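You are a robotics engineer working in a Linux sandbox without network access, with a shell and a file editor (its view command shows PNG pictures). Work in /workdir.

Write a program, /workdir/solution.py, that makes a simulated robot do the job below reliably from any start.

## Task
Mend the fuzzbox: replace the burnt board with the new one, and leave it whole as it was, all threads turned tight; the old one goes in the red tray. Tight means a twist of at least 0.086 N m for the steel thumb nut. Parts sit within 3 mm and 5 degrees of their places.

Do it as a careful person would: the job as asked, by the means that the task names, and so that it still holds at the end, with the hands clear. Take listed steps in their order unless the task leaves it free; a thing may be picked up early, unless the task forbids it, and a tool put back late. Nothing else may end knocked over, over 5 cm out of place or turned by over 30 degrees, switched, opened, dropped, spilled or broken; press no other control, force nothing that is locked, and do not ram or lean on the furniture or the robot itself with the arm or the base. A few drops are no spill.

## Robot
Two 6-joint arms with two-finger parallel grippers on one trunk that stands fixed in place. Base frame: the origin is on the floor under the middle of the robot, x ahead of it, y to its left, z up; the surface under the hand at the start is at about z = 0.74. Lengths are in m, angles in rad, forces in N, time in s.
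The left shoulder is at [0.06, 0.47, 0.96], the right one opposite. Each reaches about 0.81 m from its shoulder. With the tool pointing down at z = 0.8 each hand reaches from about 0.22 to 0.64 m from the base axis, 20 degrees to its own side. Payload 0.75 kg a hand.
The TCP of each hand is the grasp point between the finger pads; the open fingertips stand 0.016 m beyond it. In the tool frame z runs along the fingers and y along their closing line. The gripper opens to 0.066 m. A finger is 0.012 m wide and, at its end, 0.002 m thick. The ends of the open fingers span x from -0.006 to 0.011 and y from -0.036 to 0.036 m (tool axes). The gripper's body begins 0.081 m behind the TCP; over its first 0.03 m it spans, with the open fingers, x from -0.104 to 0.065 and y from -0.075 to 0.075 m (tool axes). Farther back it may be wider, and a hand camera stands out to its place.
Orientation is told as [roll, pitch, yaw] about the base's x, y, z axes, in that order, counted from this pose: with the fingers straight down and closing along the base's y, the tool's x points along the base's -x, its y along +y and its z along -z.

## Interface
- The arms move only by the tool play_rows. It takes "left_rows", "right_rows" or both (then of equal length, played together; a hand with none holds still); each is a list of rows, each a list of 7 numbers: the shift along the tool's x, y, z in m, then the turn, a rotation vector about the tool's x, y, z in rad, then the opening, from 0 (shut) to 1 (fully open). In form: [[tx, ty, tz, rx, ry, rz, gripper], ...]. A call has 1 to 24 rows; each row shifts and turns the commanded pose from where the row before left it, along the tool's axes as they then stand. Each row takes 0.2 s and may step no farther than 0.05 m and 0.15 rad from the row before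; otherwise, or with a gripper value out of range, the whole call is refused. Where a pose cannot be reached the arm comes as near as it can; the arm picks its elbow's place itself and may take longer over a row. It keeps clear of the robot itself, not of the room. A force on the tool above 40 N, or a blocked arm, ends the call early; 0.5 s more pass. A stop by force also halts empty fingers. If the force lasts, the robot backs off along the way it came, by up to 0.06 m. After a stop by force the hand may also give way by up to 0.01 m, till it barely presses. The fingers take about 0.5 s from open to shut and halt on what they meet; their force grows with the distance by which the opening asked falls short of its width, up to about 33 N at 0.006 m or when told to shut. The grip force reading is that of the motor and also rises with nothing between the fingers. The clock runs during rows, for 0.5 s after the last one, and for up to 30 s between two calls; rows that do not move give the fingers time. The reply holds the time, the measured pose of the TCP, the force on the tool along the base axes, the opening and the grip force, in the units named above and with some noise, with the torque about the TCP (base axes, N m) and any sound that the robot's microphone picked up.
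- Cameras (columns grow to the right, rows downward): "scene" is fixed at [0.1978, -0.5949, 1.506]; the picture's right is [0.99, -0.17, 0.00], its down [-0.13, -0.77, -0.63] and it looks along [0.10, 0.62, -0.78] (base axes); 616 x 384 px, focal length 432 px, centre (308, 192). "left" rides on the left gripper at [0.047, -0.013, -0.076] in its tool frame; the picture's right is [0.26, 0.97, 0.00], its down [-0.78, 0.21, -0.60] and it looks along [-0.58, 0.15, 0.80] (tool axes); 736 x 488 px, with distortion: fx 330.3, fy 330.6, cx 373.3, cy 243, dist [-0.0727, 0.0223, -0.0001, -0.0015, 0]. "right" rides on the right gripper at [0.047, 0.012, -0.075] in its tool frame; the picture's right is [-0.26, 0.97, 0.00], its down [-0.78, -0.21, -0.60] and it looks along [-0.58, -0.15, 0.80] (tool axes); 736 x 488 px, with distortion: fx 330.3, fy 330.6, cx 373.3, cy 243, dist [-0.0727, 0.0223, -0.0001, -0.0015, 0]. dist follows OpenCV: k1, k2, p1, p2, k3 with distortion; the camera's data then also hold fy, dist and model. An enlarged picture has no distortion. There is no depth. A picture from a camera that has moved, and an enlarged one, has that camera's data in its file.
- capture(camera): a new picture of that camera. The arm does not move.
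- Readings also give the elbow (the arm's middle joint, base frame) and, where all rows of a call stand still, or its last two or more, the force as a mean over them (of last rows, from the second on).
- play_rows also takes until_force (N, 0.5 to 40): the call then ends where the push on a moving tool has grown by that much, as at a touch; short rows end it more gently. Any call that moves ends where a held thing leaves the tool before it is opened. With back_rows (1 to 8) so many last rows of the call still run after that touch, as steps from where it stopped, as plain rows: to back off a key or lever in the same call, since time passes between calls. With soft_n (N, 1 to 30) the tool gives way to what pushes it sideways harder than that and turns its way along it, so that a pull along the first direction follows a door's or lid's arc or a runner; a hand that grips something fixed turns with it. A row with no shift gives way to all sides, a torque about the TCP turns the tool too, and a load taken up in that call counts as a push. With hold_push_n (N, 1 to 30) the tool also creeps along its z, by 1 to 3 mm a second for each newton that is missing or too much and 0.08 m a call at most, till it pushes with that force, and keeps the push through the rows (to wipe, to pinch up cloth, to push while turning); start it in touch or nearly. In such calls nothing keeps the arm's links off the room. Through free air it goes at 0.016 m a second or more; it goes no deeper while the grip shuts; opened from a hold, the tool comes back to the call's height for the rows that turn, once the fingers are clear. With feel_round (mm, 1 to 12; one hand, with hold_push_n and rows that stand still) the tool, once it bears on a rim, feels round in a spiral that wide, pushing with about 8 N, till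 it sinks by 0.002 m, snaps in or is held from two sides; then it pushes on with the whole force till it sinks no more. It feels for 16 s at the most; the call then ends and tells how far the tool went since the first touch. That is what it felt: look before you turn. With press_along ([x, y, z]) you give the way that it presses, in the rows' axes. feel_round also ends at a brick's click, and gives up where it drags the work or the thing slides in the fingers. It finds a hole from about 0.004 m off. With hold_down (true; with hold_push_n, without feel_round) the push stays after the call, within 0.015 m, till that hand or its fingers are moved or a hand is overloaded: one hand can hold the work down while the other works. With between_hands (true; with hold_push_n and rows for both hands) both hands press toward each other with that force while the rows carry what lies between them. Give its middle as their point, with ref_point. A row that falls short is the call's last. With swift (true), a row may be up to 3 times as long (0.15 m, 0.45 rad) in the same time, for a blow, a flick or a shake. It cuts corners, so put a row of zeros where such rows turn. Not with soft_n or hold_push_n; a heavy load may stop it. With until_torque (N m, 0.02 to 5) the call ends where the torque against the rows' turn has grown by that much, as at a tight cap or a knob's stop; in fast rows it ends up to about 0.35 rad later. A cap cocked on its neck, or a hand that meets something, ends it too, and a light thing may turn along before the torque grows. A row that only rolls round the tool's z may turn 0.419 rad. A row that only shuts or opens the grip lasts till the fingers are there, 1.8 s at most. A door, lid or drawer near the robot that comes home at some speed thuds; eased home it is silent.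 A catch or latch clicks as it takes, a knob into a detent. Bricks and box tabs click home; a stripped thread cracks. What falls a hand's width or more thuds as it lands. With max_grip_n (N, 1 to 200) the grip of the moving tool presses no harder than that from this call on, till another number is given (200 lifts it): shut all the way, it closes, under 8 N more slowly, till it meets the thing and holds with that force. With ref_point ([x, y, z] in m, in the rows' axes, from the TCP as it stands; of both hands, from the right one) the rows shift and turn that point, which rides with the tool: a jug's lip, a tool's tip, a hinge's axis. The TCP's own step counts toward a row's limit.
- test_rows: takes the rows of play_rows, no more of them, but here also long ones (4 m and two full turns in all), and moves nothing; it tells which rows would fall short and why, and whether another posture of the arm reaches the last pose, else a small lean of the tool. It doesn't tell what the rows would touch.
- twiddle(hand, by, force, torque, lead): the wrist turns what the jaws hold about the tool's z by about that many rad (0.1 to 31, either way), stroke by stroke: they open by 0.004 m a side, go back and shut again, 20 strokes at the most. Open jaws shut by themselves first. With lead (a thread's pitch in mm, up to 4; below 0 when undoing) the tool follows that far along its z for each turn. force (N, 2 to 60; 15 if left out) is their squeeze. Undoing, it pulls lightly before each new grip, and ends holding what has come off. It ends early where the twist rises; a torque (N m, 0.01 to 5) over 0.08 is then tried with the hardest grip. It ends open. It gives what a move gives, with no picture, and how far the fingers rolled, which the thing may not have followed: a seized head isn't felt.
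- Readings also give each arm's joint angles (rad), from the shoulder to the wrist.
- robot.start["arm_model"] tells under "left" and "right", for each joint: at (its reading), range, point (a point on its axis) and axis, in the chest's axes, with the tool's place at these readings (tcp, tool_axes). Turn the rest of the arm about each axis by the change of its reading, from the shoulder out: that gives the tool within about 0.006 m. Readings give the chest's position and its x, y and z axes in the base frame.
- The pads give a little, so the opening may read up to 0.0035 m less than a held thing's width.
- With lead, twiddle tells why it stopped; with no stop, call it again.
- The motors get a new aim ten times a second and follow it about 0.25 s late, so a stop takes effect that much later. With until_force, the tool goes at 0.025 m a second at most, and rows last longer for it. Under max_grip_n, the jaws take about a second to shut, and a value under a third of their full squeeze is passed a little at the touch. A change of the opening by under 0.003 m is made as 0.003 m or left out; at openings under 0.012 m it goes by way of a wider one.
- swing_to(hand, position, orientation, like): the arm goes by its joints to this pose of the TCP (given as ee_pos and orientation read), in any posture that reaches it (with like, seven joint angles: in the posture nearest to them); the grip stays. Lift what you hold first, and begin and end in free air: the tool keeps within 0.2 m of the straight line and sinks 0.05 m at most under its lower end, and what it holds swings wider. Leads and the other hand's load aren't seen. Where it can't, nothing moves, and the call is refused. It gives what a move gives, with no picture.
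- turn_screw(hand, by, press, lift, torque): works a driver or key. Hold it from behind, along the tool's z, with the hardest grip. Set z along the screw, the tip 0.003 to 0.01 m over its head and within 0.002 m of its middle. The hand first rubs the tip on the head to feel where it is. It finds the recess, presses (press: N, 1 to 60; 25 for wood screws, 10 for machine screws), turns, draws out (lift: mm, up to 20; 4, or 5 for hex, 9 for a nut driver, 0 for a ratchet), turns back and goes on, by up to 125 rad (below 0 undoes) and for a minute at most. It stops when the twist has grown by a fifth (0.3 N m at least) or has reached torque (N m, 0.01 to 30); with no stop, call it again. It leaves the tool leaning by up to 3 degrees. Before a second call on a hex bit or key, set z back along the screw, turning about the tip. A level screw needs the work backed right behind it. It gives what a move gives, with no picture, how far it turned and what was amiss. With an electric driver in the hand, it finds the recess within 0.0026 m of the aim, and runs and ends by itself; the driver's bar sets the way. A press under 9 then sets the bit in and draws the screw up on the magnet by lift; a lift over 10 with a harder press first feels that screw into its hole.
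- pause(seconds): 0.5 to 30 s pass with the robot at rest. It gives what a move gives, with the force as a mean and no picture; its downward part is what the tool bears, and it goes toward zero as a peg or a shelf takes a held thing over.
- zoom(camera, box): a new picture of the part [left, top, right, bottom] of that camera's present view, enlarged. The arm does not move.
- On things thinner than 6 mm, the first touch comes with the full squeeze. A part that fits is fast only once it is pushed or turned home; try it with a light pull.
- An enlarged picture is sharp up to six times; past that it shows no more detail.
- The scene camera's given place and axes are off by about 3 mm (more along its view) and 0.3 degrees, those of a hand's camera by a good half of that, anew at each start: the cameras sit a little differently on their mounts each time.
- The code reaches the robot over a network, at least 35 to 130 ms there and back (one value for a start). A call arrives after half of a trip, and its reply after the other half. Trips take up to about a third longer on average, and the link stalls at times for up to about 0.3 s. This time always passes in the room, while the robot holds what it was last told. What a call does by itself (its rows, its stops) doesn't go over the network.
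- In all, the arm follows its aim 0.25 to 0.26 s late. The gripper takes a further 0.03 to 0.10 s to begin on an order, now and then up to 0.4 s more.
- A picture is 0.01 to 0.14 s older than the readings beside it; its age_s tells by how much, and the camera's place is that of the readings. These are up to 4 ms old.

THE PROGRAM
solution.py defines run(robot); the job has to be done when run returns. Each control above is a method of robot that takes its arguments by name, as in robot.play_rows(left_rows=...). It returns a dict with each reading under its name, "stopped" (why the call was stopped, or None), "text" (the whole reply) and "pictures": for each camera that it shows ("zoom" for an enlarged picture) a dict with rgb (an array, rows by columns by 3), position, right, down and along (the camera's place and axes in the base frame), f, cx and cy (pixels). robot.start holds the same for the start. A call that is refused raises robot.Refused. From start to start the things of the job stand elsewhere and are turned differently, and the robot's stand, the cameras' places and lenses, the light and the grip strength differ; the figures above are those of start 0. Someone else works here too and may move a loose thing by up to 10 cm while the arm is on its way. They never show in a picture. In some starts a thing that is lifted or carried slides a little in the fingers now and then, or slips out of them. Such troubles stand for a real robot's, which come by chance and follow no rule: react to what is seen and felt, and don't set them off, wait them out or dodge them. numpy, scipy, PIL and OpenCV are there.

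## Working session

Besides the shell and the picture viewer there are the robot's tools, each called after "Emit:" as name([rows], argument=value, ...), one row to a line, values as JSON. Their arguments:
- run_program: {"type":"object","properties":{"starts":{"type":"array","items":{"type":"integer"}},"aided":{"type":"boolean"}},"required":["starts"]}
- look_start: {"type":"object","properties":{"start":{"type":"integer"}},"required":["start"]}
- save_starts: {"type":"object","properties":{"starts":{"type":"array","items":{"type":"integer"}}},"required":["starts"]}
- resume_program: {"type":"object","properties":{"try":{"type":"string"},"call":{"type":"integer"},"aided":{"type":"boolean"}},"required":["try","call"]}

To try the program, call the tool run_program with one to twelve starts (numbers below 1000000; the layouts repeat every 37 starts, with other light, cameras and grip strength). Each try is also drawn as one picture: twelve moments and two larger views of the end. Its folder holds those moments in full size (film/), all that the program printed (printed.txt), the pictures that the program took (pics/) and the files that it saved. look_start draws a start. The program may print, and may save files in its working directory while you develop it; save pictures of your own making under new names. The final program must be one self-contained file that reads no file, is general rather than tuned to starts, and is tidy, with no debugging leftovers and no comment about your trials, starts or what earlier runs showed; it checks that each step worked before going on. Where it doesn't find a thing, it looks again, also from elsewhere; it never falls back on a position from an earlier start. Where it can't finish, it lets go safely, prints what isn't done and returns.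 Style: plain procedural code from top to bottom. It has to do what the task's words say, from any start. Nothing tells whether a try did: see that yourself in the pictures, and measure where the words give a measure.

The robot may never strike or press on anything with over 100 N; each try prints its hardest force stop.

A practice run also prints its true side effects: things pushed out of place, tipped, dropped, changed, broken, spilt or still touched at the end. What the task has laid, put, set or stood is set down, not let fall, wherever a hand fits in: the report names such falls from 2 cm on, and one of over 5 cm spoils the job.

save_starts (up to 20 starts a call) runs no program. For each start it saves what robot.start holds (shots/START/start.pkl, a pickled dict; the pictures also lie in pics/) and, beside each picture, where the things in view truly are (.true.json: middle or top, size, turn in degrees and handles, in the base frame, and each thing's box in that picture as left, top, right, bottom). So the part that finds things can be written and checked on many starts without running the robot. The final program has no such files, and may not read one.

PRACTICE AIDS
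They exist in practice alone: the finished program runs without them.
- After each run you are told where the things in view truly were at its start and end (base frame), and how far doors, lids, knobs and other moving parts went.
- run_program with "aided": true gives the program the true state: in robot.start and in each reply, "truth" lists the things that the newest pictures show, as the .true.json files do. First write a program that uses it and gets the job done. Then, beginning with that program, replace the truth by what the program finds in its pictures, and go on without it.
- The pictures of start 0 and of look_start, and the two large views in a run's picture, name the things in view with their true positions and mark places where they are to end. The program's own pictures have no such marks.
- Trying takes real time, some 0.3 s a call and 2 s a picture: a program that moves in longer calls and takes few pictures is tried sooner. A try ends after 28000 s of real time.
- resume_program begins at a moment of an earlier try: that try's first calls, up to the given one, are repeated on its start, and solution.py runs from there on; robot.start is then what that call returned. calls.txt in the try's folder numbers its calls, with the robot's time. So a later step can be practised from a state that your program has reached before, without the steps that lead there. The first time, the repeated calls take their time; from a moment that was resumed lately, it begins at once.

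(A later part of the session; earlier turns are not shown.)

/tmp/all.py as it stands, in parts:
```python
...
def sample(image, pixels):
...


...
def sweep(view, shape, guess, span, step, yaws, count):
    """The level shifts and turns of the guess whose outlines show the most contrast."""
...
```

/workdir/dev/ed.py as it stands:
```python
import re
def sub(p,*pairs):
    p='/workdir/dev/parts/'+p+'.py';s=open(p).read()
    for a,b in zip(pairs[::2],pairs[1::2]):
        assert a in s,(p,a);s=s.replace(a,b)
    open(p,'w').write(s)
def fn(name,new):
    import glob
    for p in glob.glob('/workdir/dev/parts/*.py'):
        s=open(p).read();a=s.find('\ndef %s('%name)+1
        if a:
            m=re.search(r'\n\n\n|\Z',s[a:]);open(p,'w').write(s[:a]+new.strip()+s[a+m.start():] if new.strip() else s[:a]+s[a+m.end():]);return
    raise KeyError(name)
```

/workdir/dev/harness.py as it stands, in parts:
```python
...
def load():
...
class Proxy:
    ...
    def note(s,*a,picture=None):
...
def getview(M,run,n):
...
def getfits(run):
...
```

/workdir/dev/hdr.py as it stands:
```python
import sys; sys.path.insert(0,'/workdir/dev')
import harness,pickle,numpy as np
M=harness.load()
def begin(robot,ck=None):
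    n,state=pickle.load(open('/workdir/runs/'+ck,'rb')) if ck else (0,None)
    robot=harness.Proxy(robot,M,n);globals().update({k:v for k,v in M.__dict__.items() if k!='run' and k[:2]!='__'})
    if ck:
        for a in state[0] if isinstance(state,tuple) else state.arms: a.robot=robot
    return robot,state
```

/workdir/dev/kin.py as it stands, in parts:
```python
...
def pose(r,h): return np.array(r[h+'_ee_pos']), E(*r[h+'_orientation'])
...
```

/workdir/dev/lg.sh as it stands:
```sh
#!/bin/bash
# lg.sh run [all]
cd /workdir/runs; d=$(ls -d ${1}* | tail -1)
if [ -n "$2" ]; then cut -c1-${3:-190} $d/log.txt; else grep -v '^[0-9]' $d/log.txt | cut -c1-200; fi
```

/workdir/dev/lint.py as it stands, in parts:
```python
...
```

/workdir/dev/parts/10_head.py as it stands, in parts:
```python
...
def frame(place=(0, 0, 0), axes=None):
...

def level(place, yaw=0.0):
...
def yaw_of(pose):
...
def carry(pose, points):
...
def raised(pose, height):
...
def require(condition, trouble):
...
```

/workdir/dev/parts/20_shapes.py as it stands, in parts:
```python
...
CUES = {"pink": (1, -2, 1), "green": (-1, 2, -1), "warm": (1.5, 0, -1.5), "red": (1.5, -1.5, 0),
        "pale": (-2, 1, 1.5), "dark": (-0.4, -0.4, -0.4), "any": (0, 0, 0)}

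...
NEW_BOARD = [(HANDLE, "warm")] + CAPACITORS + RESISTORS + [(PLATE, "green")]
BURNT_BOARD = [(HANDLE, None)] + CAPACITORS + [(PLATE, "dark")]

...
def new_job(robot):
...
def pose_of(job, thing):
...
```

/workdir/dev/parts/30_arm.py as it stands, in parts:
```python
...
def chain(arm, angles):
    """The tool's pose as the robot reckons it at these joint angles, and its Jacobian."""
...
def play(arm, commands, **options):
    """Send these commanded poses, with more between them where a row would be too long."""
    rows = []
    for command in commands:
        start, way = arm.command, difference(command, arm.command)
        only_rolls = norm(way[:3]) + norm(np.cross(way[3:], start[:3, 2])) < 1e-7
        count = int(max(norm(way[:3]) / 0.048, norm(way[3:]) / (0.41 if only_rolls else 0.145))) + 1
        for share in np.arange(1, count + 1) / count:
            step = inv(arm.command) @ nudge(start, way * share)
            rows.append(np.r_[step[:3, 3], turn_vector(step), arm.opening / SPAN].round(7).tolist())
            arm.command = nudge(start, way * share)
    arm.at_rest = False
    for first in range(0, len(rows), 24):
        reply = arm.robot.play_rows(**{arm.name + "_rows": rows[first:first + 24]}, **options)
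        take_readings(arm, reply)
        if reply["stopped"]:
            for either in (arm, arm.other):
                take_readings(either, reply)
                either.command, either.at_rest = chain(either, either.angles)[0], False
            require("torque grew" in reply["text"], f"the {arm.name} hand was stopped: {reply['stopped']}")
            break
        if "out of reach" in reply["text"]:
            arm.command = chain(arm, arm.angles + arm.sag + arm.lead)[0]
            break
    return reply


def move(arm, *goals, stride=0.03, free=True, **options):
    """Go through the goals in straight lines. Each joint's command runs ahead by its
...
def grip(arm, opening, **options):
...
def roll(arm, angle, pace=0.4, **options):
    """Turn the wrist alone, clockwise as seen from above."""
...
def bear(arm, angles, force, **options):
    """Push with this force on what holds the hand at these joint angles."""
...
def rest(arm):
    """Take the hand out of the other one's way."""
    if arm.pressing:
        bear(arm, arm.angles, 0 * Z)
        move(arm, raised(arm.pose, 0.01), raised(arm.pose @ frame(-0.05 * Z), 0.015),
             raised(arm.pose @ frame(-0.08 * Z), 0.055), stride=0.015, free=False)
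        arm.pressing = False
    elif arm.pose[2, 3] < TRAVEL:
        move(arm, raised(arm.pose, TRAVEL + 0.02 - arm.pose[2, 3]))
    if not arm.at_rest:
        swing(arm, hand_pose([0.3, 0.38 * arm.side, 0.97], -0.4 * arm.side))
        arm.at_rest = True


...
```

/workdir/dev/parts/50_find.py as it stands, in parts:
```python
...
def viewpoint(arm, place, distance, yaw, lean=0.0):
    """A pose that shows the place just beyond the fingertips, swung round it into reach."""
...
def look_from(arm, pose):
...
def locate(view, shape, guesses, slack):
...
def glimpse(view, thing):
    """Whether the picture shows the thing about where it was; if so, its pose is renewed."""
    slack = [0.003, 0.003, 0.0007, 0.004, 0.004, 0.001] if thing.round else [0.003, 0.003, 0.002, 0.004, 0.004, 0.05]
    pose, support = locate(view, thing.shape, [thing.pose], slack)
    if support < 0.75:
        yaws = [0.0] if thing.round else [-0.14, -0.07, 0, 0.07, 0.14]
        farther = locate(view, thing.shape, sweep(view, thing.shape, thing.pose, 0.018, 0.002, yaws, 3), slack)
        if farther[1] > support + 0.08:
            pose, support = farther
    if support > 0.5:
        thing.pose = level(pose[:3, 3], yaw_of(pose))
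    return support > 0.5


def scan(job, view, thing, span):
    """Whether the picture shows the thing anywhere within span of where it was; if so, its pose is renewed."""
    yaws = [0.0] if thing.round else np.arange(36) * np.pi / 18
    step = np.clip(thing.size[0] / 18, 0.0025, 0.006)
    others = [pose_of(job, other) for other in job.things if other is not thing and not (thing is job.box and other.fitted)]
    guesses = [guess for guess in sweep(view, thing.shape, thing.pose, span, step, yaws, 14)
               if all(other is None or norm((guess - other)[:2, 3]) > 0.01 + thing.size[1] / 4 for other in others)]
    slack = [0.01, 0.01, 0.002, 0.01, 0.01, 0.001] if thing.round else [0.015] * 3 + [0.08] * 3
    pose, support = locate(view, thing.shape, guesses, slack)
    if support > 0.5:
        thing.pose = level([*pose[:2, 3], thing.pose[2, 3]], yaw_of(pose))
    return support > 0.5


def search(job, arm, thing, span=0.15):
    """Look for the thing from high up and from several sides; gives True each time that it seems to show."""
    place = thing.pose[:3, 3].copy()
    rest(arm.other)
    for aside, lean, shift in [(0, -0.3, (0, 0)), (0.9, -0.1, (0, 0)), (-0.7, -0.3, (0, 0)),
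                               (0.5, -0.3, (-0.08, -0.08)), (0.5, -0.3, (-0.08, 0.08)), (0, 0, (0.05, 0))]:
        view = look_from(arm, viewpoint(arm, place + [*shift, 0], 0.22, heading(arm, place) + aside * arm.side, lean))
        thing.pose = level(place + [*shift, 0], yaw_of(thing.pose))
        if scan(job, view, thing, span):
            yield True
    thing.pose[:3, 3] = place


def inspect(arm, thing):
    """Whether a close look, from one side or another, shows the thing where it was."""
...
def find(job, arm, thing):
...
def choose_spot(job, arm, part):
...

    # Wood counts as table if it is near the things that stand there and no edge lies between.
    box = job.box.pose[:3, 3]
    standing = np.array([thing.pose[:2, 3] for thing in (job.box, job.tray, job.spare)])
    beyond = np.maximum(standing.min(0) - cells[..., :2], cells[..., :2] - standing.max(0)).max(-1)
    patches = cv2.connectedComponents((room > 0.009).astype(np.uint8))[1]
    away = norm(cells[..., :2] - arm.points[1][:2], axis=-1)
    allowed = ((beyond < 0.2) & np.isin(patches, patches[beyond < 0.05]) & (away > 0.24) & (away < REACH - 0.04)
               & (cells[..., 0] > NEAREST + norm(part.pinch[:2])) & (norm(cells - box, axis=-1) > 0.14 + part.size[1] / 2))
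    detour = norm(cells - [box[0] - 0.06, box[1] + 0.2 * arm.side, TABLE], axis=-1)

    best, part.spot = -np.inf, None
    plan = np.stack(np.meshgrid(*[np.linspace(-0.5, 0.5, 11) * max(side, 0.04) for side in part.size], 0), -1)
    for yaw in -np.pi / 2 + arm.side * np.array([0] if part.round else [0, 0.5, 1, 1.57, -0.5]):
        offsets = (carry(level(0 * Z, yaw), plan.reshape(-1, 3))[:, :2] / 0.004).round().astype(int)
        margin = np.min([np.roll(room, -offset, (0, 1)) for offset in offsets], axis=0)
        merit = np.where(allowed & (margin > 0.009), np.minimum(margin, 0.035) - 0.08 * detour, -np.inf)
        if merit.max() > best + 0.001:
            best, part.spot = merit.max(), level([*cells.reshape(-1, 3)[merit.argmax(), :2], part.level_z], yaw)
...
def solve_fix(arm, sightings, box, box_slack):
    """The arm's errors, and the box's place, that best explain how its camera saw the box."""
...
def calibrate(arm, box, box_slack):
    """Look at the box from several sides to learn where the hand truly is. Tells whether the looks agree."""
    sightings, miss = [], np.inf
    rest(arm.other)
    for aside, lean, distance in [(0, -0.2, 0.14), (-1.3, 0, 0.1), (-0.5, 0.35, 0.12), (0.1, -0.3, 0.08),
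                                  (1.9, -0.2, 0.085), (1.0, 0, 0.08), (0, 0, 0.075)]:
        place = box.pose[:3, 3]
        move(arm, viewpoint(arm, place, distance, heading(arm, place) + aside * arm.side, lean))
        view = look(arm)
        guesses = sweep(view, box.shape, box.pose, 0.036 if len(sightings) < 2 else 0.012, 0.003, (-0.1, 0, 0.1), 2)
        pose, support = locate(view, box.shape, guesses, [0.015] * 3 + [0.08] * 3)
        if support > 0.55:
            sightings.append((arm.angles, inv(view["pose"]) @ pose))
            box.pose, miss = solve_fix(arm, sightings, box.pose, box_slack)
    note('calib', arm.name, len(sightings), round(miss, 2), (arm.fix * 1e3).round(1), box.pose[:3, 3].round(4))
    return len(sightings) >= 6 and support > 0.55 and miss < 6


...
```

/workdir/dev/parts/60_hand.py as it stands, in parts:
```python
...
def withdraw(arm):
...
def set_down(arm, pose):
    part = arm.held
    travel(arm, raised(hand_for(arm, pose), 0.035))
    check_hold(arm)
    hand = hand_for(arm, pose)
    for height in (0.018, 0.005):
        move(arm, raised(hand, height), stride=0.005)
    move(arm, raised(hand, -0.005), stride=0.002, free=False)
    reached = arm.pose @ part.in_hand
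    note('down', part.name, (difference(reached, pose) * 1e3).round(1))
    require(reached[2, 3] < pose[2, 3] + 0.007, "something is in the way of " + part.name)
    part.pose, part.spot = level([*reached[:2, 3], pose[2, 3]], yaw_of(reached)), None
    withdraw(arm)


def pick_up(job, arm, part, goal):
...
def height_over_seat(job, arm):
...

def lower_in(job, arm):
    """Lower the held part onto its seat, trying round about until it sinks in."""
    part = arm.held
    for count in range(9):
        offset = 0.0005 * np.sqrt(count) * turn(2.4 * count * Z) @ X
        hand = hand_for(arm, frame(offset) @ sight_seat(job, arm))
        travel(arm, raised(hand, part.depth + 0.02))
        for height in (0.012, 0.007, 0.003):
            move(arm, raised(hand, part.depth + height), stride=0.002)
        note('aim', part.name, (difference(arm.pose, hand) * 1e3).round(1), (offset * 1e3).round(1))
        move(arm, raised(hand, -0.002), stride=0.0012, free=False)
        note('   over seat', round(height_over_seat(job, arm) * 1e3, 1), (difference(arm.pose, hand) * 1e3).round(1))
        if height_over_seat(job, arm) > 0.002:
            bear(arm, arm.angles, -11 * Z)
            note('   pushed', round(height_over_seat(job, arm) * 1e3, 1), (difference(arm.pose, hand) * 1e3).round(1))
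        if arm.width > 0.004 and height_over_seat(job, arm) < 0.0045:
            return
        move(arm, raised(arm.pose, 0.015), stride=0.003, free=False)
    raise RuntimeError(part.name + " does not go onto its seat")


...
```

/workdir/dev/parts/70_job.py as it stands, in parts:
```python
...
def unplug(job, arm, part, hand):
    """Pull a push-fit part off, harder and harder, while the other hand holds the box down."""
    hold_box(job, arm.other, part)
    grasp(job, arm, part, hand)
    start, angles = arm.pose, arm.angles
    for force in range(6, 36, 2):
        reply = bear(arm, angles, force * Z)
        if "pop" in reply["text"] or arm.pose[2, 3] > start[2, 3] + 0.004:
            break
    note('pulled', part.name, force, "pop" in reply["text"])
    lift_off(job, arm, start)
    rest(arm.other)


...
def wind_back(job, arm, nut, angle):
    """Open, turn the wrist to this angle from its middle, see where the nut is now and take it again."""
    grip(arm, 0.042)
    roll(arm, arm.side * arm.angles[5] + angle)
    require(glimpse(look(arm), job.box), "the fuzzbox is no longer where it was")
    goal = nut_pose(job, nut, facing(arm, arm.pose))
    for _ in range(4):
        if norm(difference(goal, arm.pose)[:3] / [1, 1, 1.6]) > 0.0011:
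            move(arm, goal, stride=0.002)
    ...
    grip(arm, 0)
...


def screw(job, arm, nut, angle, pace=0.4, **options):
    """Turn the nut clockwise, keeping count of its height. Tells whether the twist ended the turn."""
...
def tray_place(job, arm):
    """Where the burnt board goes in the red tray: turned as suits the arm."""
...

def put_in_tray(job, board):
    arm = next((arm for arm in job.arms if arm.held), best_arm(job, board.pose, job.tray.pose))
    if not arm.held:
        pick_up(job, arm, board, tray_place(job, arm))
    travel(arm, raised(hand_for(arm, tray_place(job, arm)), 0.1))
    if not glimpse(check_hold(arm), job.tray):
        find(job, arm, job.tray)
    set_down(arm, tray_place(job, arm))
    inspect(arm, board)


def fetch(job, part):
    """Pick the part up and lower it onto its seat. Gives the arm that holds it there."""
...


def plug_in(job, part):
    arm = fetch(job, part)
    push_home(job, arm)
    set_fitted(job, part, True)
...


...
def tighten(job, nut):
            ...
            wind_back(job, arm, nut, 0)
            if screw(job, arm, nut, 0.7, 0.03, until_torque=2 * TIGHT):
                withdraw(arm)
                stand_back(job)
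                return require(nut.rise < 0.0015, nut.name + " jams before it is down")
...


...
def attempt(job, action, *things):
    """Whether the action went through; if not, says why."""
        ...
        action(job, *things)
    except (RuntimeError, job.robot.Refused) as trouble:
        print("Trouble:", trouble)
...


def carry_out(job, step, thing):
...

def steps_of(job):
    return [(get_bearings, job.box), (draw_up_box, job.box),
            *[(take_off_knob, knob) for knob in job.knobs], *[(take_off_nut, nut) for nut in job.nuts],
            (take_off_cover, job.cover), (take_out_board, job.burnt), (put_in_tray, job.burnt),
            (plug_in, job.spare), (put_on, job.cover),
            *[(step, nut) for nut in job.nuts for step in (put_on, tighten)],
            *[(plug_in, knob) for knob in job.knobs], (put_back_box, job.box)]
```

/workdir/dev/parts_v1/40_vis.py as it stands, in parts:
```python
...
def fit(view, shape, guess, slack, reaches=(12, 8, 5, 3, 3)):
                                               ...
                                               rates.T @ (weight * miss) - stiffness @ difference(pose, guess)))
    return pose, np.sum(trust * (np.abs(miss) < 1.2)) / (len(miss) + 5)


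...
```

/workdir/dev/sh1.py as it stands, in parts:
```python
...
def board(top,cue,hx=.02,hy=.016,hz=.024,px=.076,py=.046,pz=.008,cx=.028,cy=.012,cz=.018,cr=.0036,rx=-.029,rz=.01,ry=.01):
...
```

View /workdir/runs/035_start47/film.png

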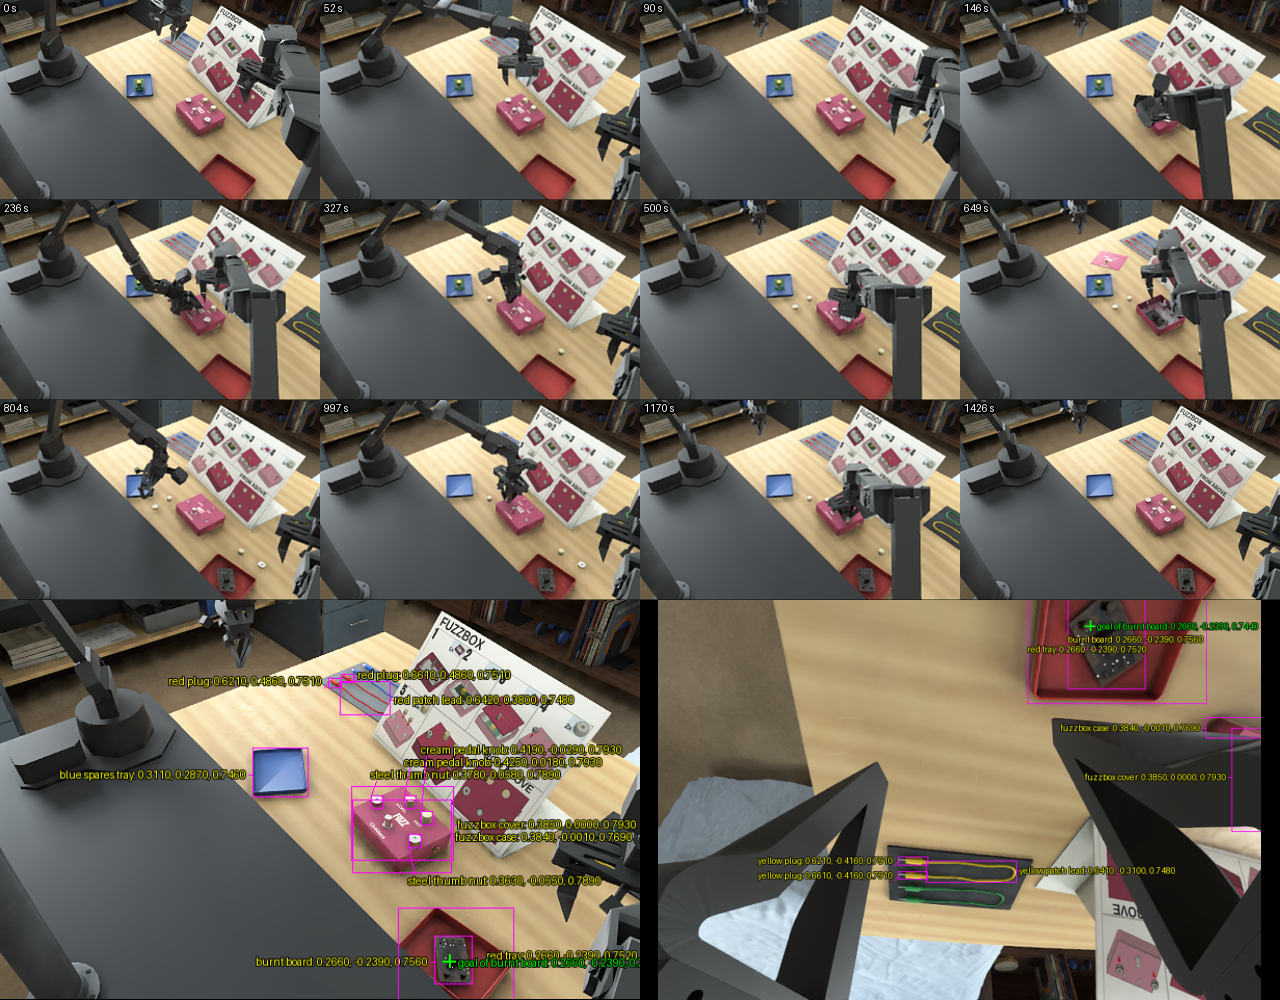

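```bash
cd /workdir/dev; ./lg.sh 035_start47 all 230 | sed -n '/===== 12 /,/===== 13 /p' | grep -v "^  see\|look " | tail -32; grep -v "^ *$" ../runs/035_start47/printed.txt | tail -5; tail -3 ../runs/035_start47/calls.txt
```

```text
647 1019s wind_back l [376.7  56.  803.5] F [ 1 -1  0] Tz -0.09 w 20.2/33
648 1020s wind_back l [376.2  55.8 803.3] F [-4  5  3] Tz -0.07 w 20.2/33
649 1022s screw l until_torque=0.08 [376.2  56.  803.3] F [-2  3  0] Tz -0.25 w 19.4/30 stopped in row 3 (left hand): the torque grew by the amount asked; the commanded pose is now the measured one STOP
stop {'until_torque': 0.08} -2.458550952993955 -0.15143713256784253
650 1023s let_go l [375.9  55.9 803.4] F [ 3 -5 -7] Tz -0.17 w 19.4/31
651 1024s let_go l [377.2  54.5 808. ] F [ 2 -2 -4] Tz -0.1 w 33.5/0
652 1026s withdraw l [380.9  50.4 856.4] F [ 2 -2 -5] Tz -0.08 w 33.5/0
653 1027s swing l swing_to  [379.7  52.4 868.6] F [ 1 -2 -4] Tz -0.06 w 33.5/0
654 1032s look_from l [376.4  57.1 860.8] F [ 7 -7 -1] Tz 0.09 w 65.9/0
655 1034s look_from l [376.3  56.2 844.3] F [-1  1  3] Tz 0.04 w 65.9/0
658 1036s reach_for l [375.8  55.7 834.2] F [ 0 -1  3] Tz 0.09 w 34.9/0
659 1038s reach_for l [376.7  56.3 818.9] F [-2  0  2] Tz -0.05 w 34.9/0
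660 1039s reach_for l [377.5  55.3 808. ] F [ 1 -1  3] Tz -0.08 w 34.9/0
661 1040s reach_for l [375.8  56.6 802.2] F [ 0 -2  2] Tz -0.05 w 34.9/0
662 1041s wind_back l [375.2  57.8 800.3] F [-3  3  2] Tz -0.06 w 42.1/0
663 1042s wind_back l [375.   57.6 800.2] F [-2  3  2] Tz -0.1 w 42.1/0
666 1044s wind_back l [376.   58.3 800. ] F [ 1 -2  0] Tz -0.1 w 42.1/0
667 1045s wind_back l [376.4  56.6 800.2] F [ 2 -3 -2] Tz 0.05 w 42.1/0
668 1046s wind_back l [375.6  58.1 802.3] F [ 0 -1 -5] Tz 0.12 w 42.1/0
669 1047s wind_back l [377.7  56.8 802.8] F [ 1 -1 -4] Tz 0.03 w 42.1/0
   wind [ 1.2  0.2  0.5 -0.8 -5.6 -0.7] -0.3
670 1048s wind_back l [377.7  55.3 803.1] F [ 3 -3 -1] Tz 0.01 w 20.5/33
671 1049s wind_back l [377.7  55.2 803. ] F [-1  2  2] Tz 0.0 w 20.5/33
672 1052s screw l until_torque=0.172 [377.6  55.2 803. ] F [-1  2 -1] Tz -0.12 w 20.5/33 stopped in row 6 (left hand): the torque grew by the amount asked; the commanded pose is now the measured one STOP
stop {'until_torque': 0.172} -2.5839050234879966 -0.12535407049404135
673 1054s let_go l [377.4  55.1 803.3] F [ 5 -8 -5] Tz 0.05 w 20.5/32
674 1055s let_go l [379.   53.2 808.5] F [ 1 -2 -4] Tz -0.02 w 34.6/0
675 1056s withdraw l [381.8  50.  857.4] F [ 1 -2 -5] Tz -0.02 w 34.6/0
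676 1058s rest l [384.2  47.2 898. ] F [ 2 -1 -4] Tz 0.05 w 34.6/0
677 1060s swing l swing_to  [300.5 380.1 970.6] F [ 6 -3  0] Tz -0.1 w 34.6/0
678 1060s swing r swing_to  [ 304.  -372.8  973.7] F [0 0 0] Tz 0.0 w 65.9/0
===== 13 put_on the right nut
890 1422.6 s capture
891 1423.9 s play_rows
892 1426.3 s swing_to
```

```bash
cd /workdir/dev; python3 show.py 035_start59 2 0.8 39 48; python3 - <<'E'
from harness import *
M=load()
for n in (39,48):
    v=getview(M,'035_start59',n);m=v['rgb'].min(-1);print(np.percentile(m,[50,70,80,90,99]), v['rgb'].reshape(-1,3).max(0))
E
```

```text
[ 60.6604  91.4244 114.156  150.7663 254.472 ] [254.9995 254.9996 254.9999]
[ 66.8046  99.5982 124.0698 162.6701 254.5222] [254.9994 254.9992 254.9999]
```

View /tmp/a.png

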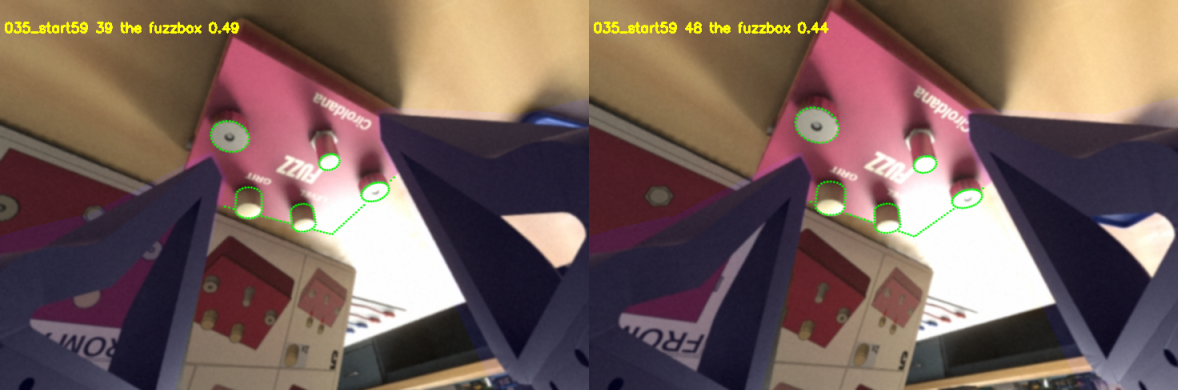

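```bash
cd /workdir/dev; cp -r parts parts_v2; python3 - <<'E'
from ed import *
# A glare
sub('40_vis',
"""    return pose, np.sum(trust * (np.abs(miss) < 1.2)) / (len(miss) + 5)""",
"""    in_glare = sample(view["rgb"], pixels[:, None] + normals[:, None] * [[-2], [2]]).min((1, 2)) > 215
    return pose, np.sum(trust * (np.abs(miss) < 1.2) * ~in_glare) / (len(miss) - 0.7 * in_glare.sum() + 5)""")
sub('50_find',
"""    if support > 0.5:
        thing.pose = level([*pose[:2, 3], thing.pose[2, 3]], yaw_of(pose))
    return support > 0.5
""","""    if support > 0.62:
        thing.pose = level([*pose[:2, 3], thing.pose[2, 3]], yaw_of(pose))
    return support > 0.62
""",
"""    others = [pose_of(job, other) for other in job.things if other is not thing and not (thing is job.box and other.fitted)]
""","""    others = [pose_of(job, other) for other in job.things
              if other is not thing and not (thing is job.box and other.fitted)]
""",
"""    place = thing.pose[:3, 3].copy()
    rest(arm.other)
""","""    place = thing.pose[:3, 3].copy()
""",
"""        view = look_from(arm, viewpoint(arm, place + [*shift, 0], 0.22,""",
"""        rest(arm.other)
        view = look_from(arm, viewpoint(arm, place + [*shift, 0], 0.22,""",
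"""               & (cells[..., 0] > NEAREST + norm(part.pinch[:2])) & (norm(cells - box, axis=-1) > 0.14 + part.size[1] / 2))
""","""               & (cells[..., 0] > NEAREST + norm(part.pinch[:2]))
               & (norm(cells - box, axis=-1) > 0.14 + part.size[1] / 2))
""",
"""        if support > 0.55:
            sightings.append((arm.angles, inv(view["pose"]) @ pose))
            box.pose, miss = solve_fix(arm, sightings, box.pose, box_slack)
""","""        if support > 0.45:
            sightings.append((arm.angles, inv(view["pose"]) @ pose))
            box.pose, miss = solve_fix(arm, sightings, box.pose, box_slack)
        elif box_slack > 0.01 and not sightings:
            break
""",
"return len(sightings) >= 6 and support > 0.55 and miss < 6","return len(sightings) >= 5 and miss < 6")
# D, I
sub('30_arm',
"""        move(arm, raised(arm.pose, 0.01), raised(arm.pose @ frame(-0.05 * Z), 0.015),
             raised(arm.pose @ frame(-0.08 * Z), 0.055), stride=0.015, free=False)
""","""        clear = raised(arm.pose @ frame(-0.08 * Z), 0.055)
        move(arm, raised(arm.pose, 0.01), raised(arm.pose @ frame(-0.05 * Z), 0.015), clear,
             frame([0, 0.08 * arm.side, 0.02]) @ clear, stride=0.015, free=False)
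""",
"either.command, either.at_rest = chain(either, either.angles)[0], False","either.command, either.at_rest = chain(either, either.angles + either.sag)[0], False")
sub('20_shapes','''"dark": (-0.4, -0.4, -0.4), "any"''','''"dark": (-0.4, -0.4, -0.4), "sooty": (-1.5, 0.3, 0.3), "any"''',
'''[(PLATE, "dark")]''','''[(PLATE, "sooty")]''')
sub('60_hand',"move(arm, raised(hand, -0.005), stride=0.002, free=False)","move(arm, raised(hand, -0.002), stride=0.002, free=False)",
"def lower_in(job, arm):\n    \"\"\"Lower the held part onto its seat, trying round about until it sinks in.","def lower_in(job, arm, gap):\n    \"\"\"Lower the held part onto its seat, trying round about until it sinks to within this gap of it.",
"height_over_seat(job, arm) < 0.0045:","height_over_seat(job, arm) < gap:")
sub('70_job',"def fetch(job, part):","def fetch(job, part, gap):","lower_in(job, arm)","lower_in(job, arm, gap)",
"""    arm = fetch(job, part)
    push_home""","""    arm = fetch(job, part, part.depth / 2 + 0.0005)
    push_home""","arm = fetch(job, part)","arm = fetch(job, part, 0.0045)",
"""    grip(arm, 0.042)
    roll(""","""    if arm.opening == 0:
        bear(arm, arm.angles, 3 * Z)
    grip(arm, 0.042)
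    roll(""",
"""until_torque=2 * TIGHT):
                withdraw(arm)""","""until_torque=2 * TIGHT):
                screw(job, arm, nut, 0.06, 0.03)
                withdraw(arm)""")
E
python3 lint.py; grep -h "over seat\|pushed\|^aim" ../runs/035*/log.txt | awk '/^aim/{printf "\n%s %s %s:",$2,$3,$4} /over seat/{printf " %s",$3} /pushed/{printf " ->%s",$2}' | sed 's/\[.*:/:/' | sort | tr '\n' ';' | cut -c1-1800
python3 - <<'E'
from harness import *
M=load()
print()
for run in ['035_start38','035_start47','035_start55','035_start69','035_start49']:
  for n,who,name,shape,g,p,s in getfits(run):
    if name=='the new board' and who in('scan','glimpse'):
        v=getview(M,run,n);sl=[0.003,0.003,0.002,0.004,0.004,0.05]
        print(run[-2:],n,who,'%.2f %.2f'%(M.fit(v,shape,p,sl)[1],M.fit(v,shape,p@M.level(0*M.Z,np.pi),sl)[1]),end='; ')
E
```

```text
unused ['new_job', 'carry_out', 'steps_of']
long []
;the cover : -0.4;the cover : 0.8;the cover : 0.9;the cover : 0.9;the cover : 14.1 ->14.2;the cover : 2.2 ->2.3;the left knob: -0.1;the left knob: 0.3;the left knob: 0.6;the left knob: 1.6;the left knob: 2.4 ->2.4;the left nut: -0.4;the left nut: -0.5;the left nut: 1.3;the left nut: 1.4;the left nut: 1.7;the left nut: 9.0 ->9.1;the left nut: 9.0 ->9.1;the new board: -0.0;the new board: 0.2;the new board: 0.4;the new board: 0.9;the new board: 2.8 ->2.7;the new board: 7.4 ->7.4;the right knob: 0.2;the right knob: 0.8;the right knob: 1.4;the right knob: 12.1 ->12.2;the right knob: 12.6 ->12.7;the right knob: 2.0 ->1.9;the right knob: 4.9 ->4.9;the right nut: -0.4;the right nut: 0.7;the right nut: 0.7;the right nut: 1.1;the right nut: 7.5 ->1.2;the right nut: 7.9 ->7.9;the right nut: 8.6 ->8.6;

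38 52 scan 0.96 0.62; 38 55 glimpse 0.97 0.70; 38 537 glimpse 0.97 0.70; 38 540 glimpse 0.97 0.69; 47 52 scan 0.96 0.65; 47 55 glimpse 0.90 0.65; 47 473 glimpse 0.90 0.65; 47 476 glimpse 0.98 0.72; 55 52 scan 0.95 0.61; 55 55 glimpse 0.92 0.68; 55 552 glimpse 0.93 0.68; 55 555 glimpse 0.97 0.69; 69 53 scan 0.80 0.46; 69 56 glimpse 0.91 0.68; 69 543 glimpse 0.92 0.68; 69 546 glimpse 0.97 0.71; 49 53 scan 0.96 0.63; 49 56 glimpse 0.93 0.69; 49 612 glimpse 0.94 0.69; 49 615 glimpse 0.98 0.71; 
```

```bash
cd /workdir/dev; python3 - <<'E'
from ed import *
sub('50_find',"""    if support < 0.75:
        yaws = [0.0] if thing.round else [-0.14, -0.07, 0, 0.07, 0.14]
        farther = locate(view, thing.shape, sweep(view, thing.shape, thing.pose, 0.018, 0.002, yaws, 3), slack)
""","""    if support < 0.78:
        yaws = [0.0] if thing.round else [-0.14, -0.07, 0, 0.07, 0.14]
        guesses = sweep(view, thing.shape, thing.pose, 0.018, 0.002, yaws, 3)
        if thing.shape is NEW_BOARD:
            guesses.append(pose @ level(0 * Z, np.pi))
        farther = locate(view, thing.shape, guesses, slack)
""")
sub('70_job',"""    set_down(arm, tray_place(job, arm))
    inspect(arm, board)
""","""    set_down(arm, tray_place(job, arm))
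    require(lies_in_tray(job, arm, board), board.name + " is not in the red tray")
""","""    if not arm.held:
        pick_up(job, arm, board, tray_place(job, arm))
""","""    if not arm.held:
        if lies_in_tray(job, arm, board):
            return
        pick_up(job, arm, board, tray_place(job, arm))
""","def put_in_tray(job, board):","""def lies_in_tray(job, arm, board):
    find(job, arm, board)
    find(job, arm, job.tray)
    return (np.abs(carry(inv(job.tray.pose) @ board.pose, PLATE)[:, :2]) < np.array(job.tray.size) / 2).all()


def put_in_tray(job, board):""",
"except (RuntimeError, job.robot.Refused)","except (RuntimeError, ValueError, cv2.error, job.robot.Refused)")
fn('steps_of','''
def steps_of(job):
    steps = [(get_bearings, job.box, "find {}, the new board and the red tray"),
             (draw_up_box, job.box, "set {} within reach")]
    steps += [(take_off_knob, knob, "pull off {}") for knob in job.knobs]
    steps += [(take_off_nut, nut, "unscrew {}") for nut in job.nuts]
    steps += [(take_off_cover, job.cover, "lift off {}"), (take_out_board, job.burnt, "pull out {}"),
              (put_in_tray, job.burnt, "put {} in the red tray"), (plug_in, job.spare, "plug in {}"),
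              (put_on, job.cover, "put {} back on")]
    for nut in job.nuts:
        steps += [(put_on, nut, "put {} back on"), (tighten, nut, "tighten {}")]
    steps += [(plug_in, knob, "push {} back on") for knob in job.knobs]
    return steps + [(put_back_box, job.box, "put {} back in its place")]


def run(robot):
    job = new_job(robot)
    steps, undone = steps_of(job), []
    for count, (step, thing, _) in enumerate(steps):
        note('=====', count, step.__name__, thing.name)
        if carry_out(job, step, thing):
            continue
        undone.append(steps[count])
        if step not in (put_in_tray, tighten):  # nothing else waits for these two
            undone += steps[count + 1:]
            break
    if not any(attempt(job, recover) for _ in range(3)):
        print("Not done: take the hands clear")
    for _, thing, wording in undone:
        print("Not done:", wording.format(thing.name))
    if not undone:
        print("The fuzzbox is mended.")
''')
E
cat > main.py <<'E'
def run(robot):
    import traceback
    robot,_=begin(robot)
    try: M.run(robot)
    except Exception: note(traceback.format_exc());print('CRASH')
E
cat > go.sh <<'E'
#!/bin/bash
cd /workdir; cat dev/hdr.py dev/main.py > solution.py
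E
cat > build.sh <<'E'
#!/bin/bash
cd /workdir; cat dev/parts/*.py | grep -v "note(" > ${1:-solution.py}; python3 dev/lint.py ${1:-solution.py}; wc -l ${1:-solution.py}
E
cat > sm.sh <<'E'
#!/bin/bash
# sm.sh run : short summary of each try
cd /workdir/runs; for d in ${1}*; do echo "## $d $(grep '^[0-9]' $d/log.txt | tail -1 | cut -d' ' -f1,2) $(tail -1 $d/printed.txt)"; awk '/^=====/{s=$2} /^[0-9]/{n=$1} /TROUBLE|Traceback|Error/{print "  ["s"]",n,substr($0,1,150)} /thud|crack|left the|leaves|clatter/{print "  ["s"]",substr($0,1,200)}' $d/log.txt | head -${2:-12}; done
E
chmod +x *.sh; ./build.sh /tmp/final.py; ./go.sh
```

```text
unused ['run']
long []
1220 /tmp/final.py
```

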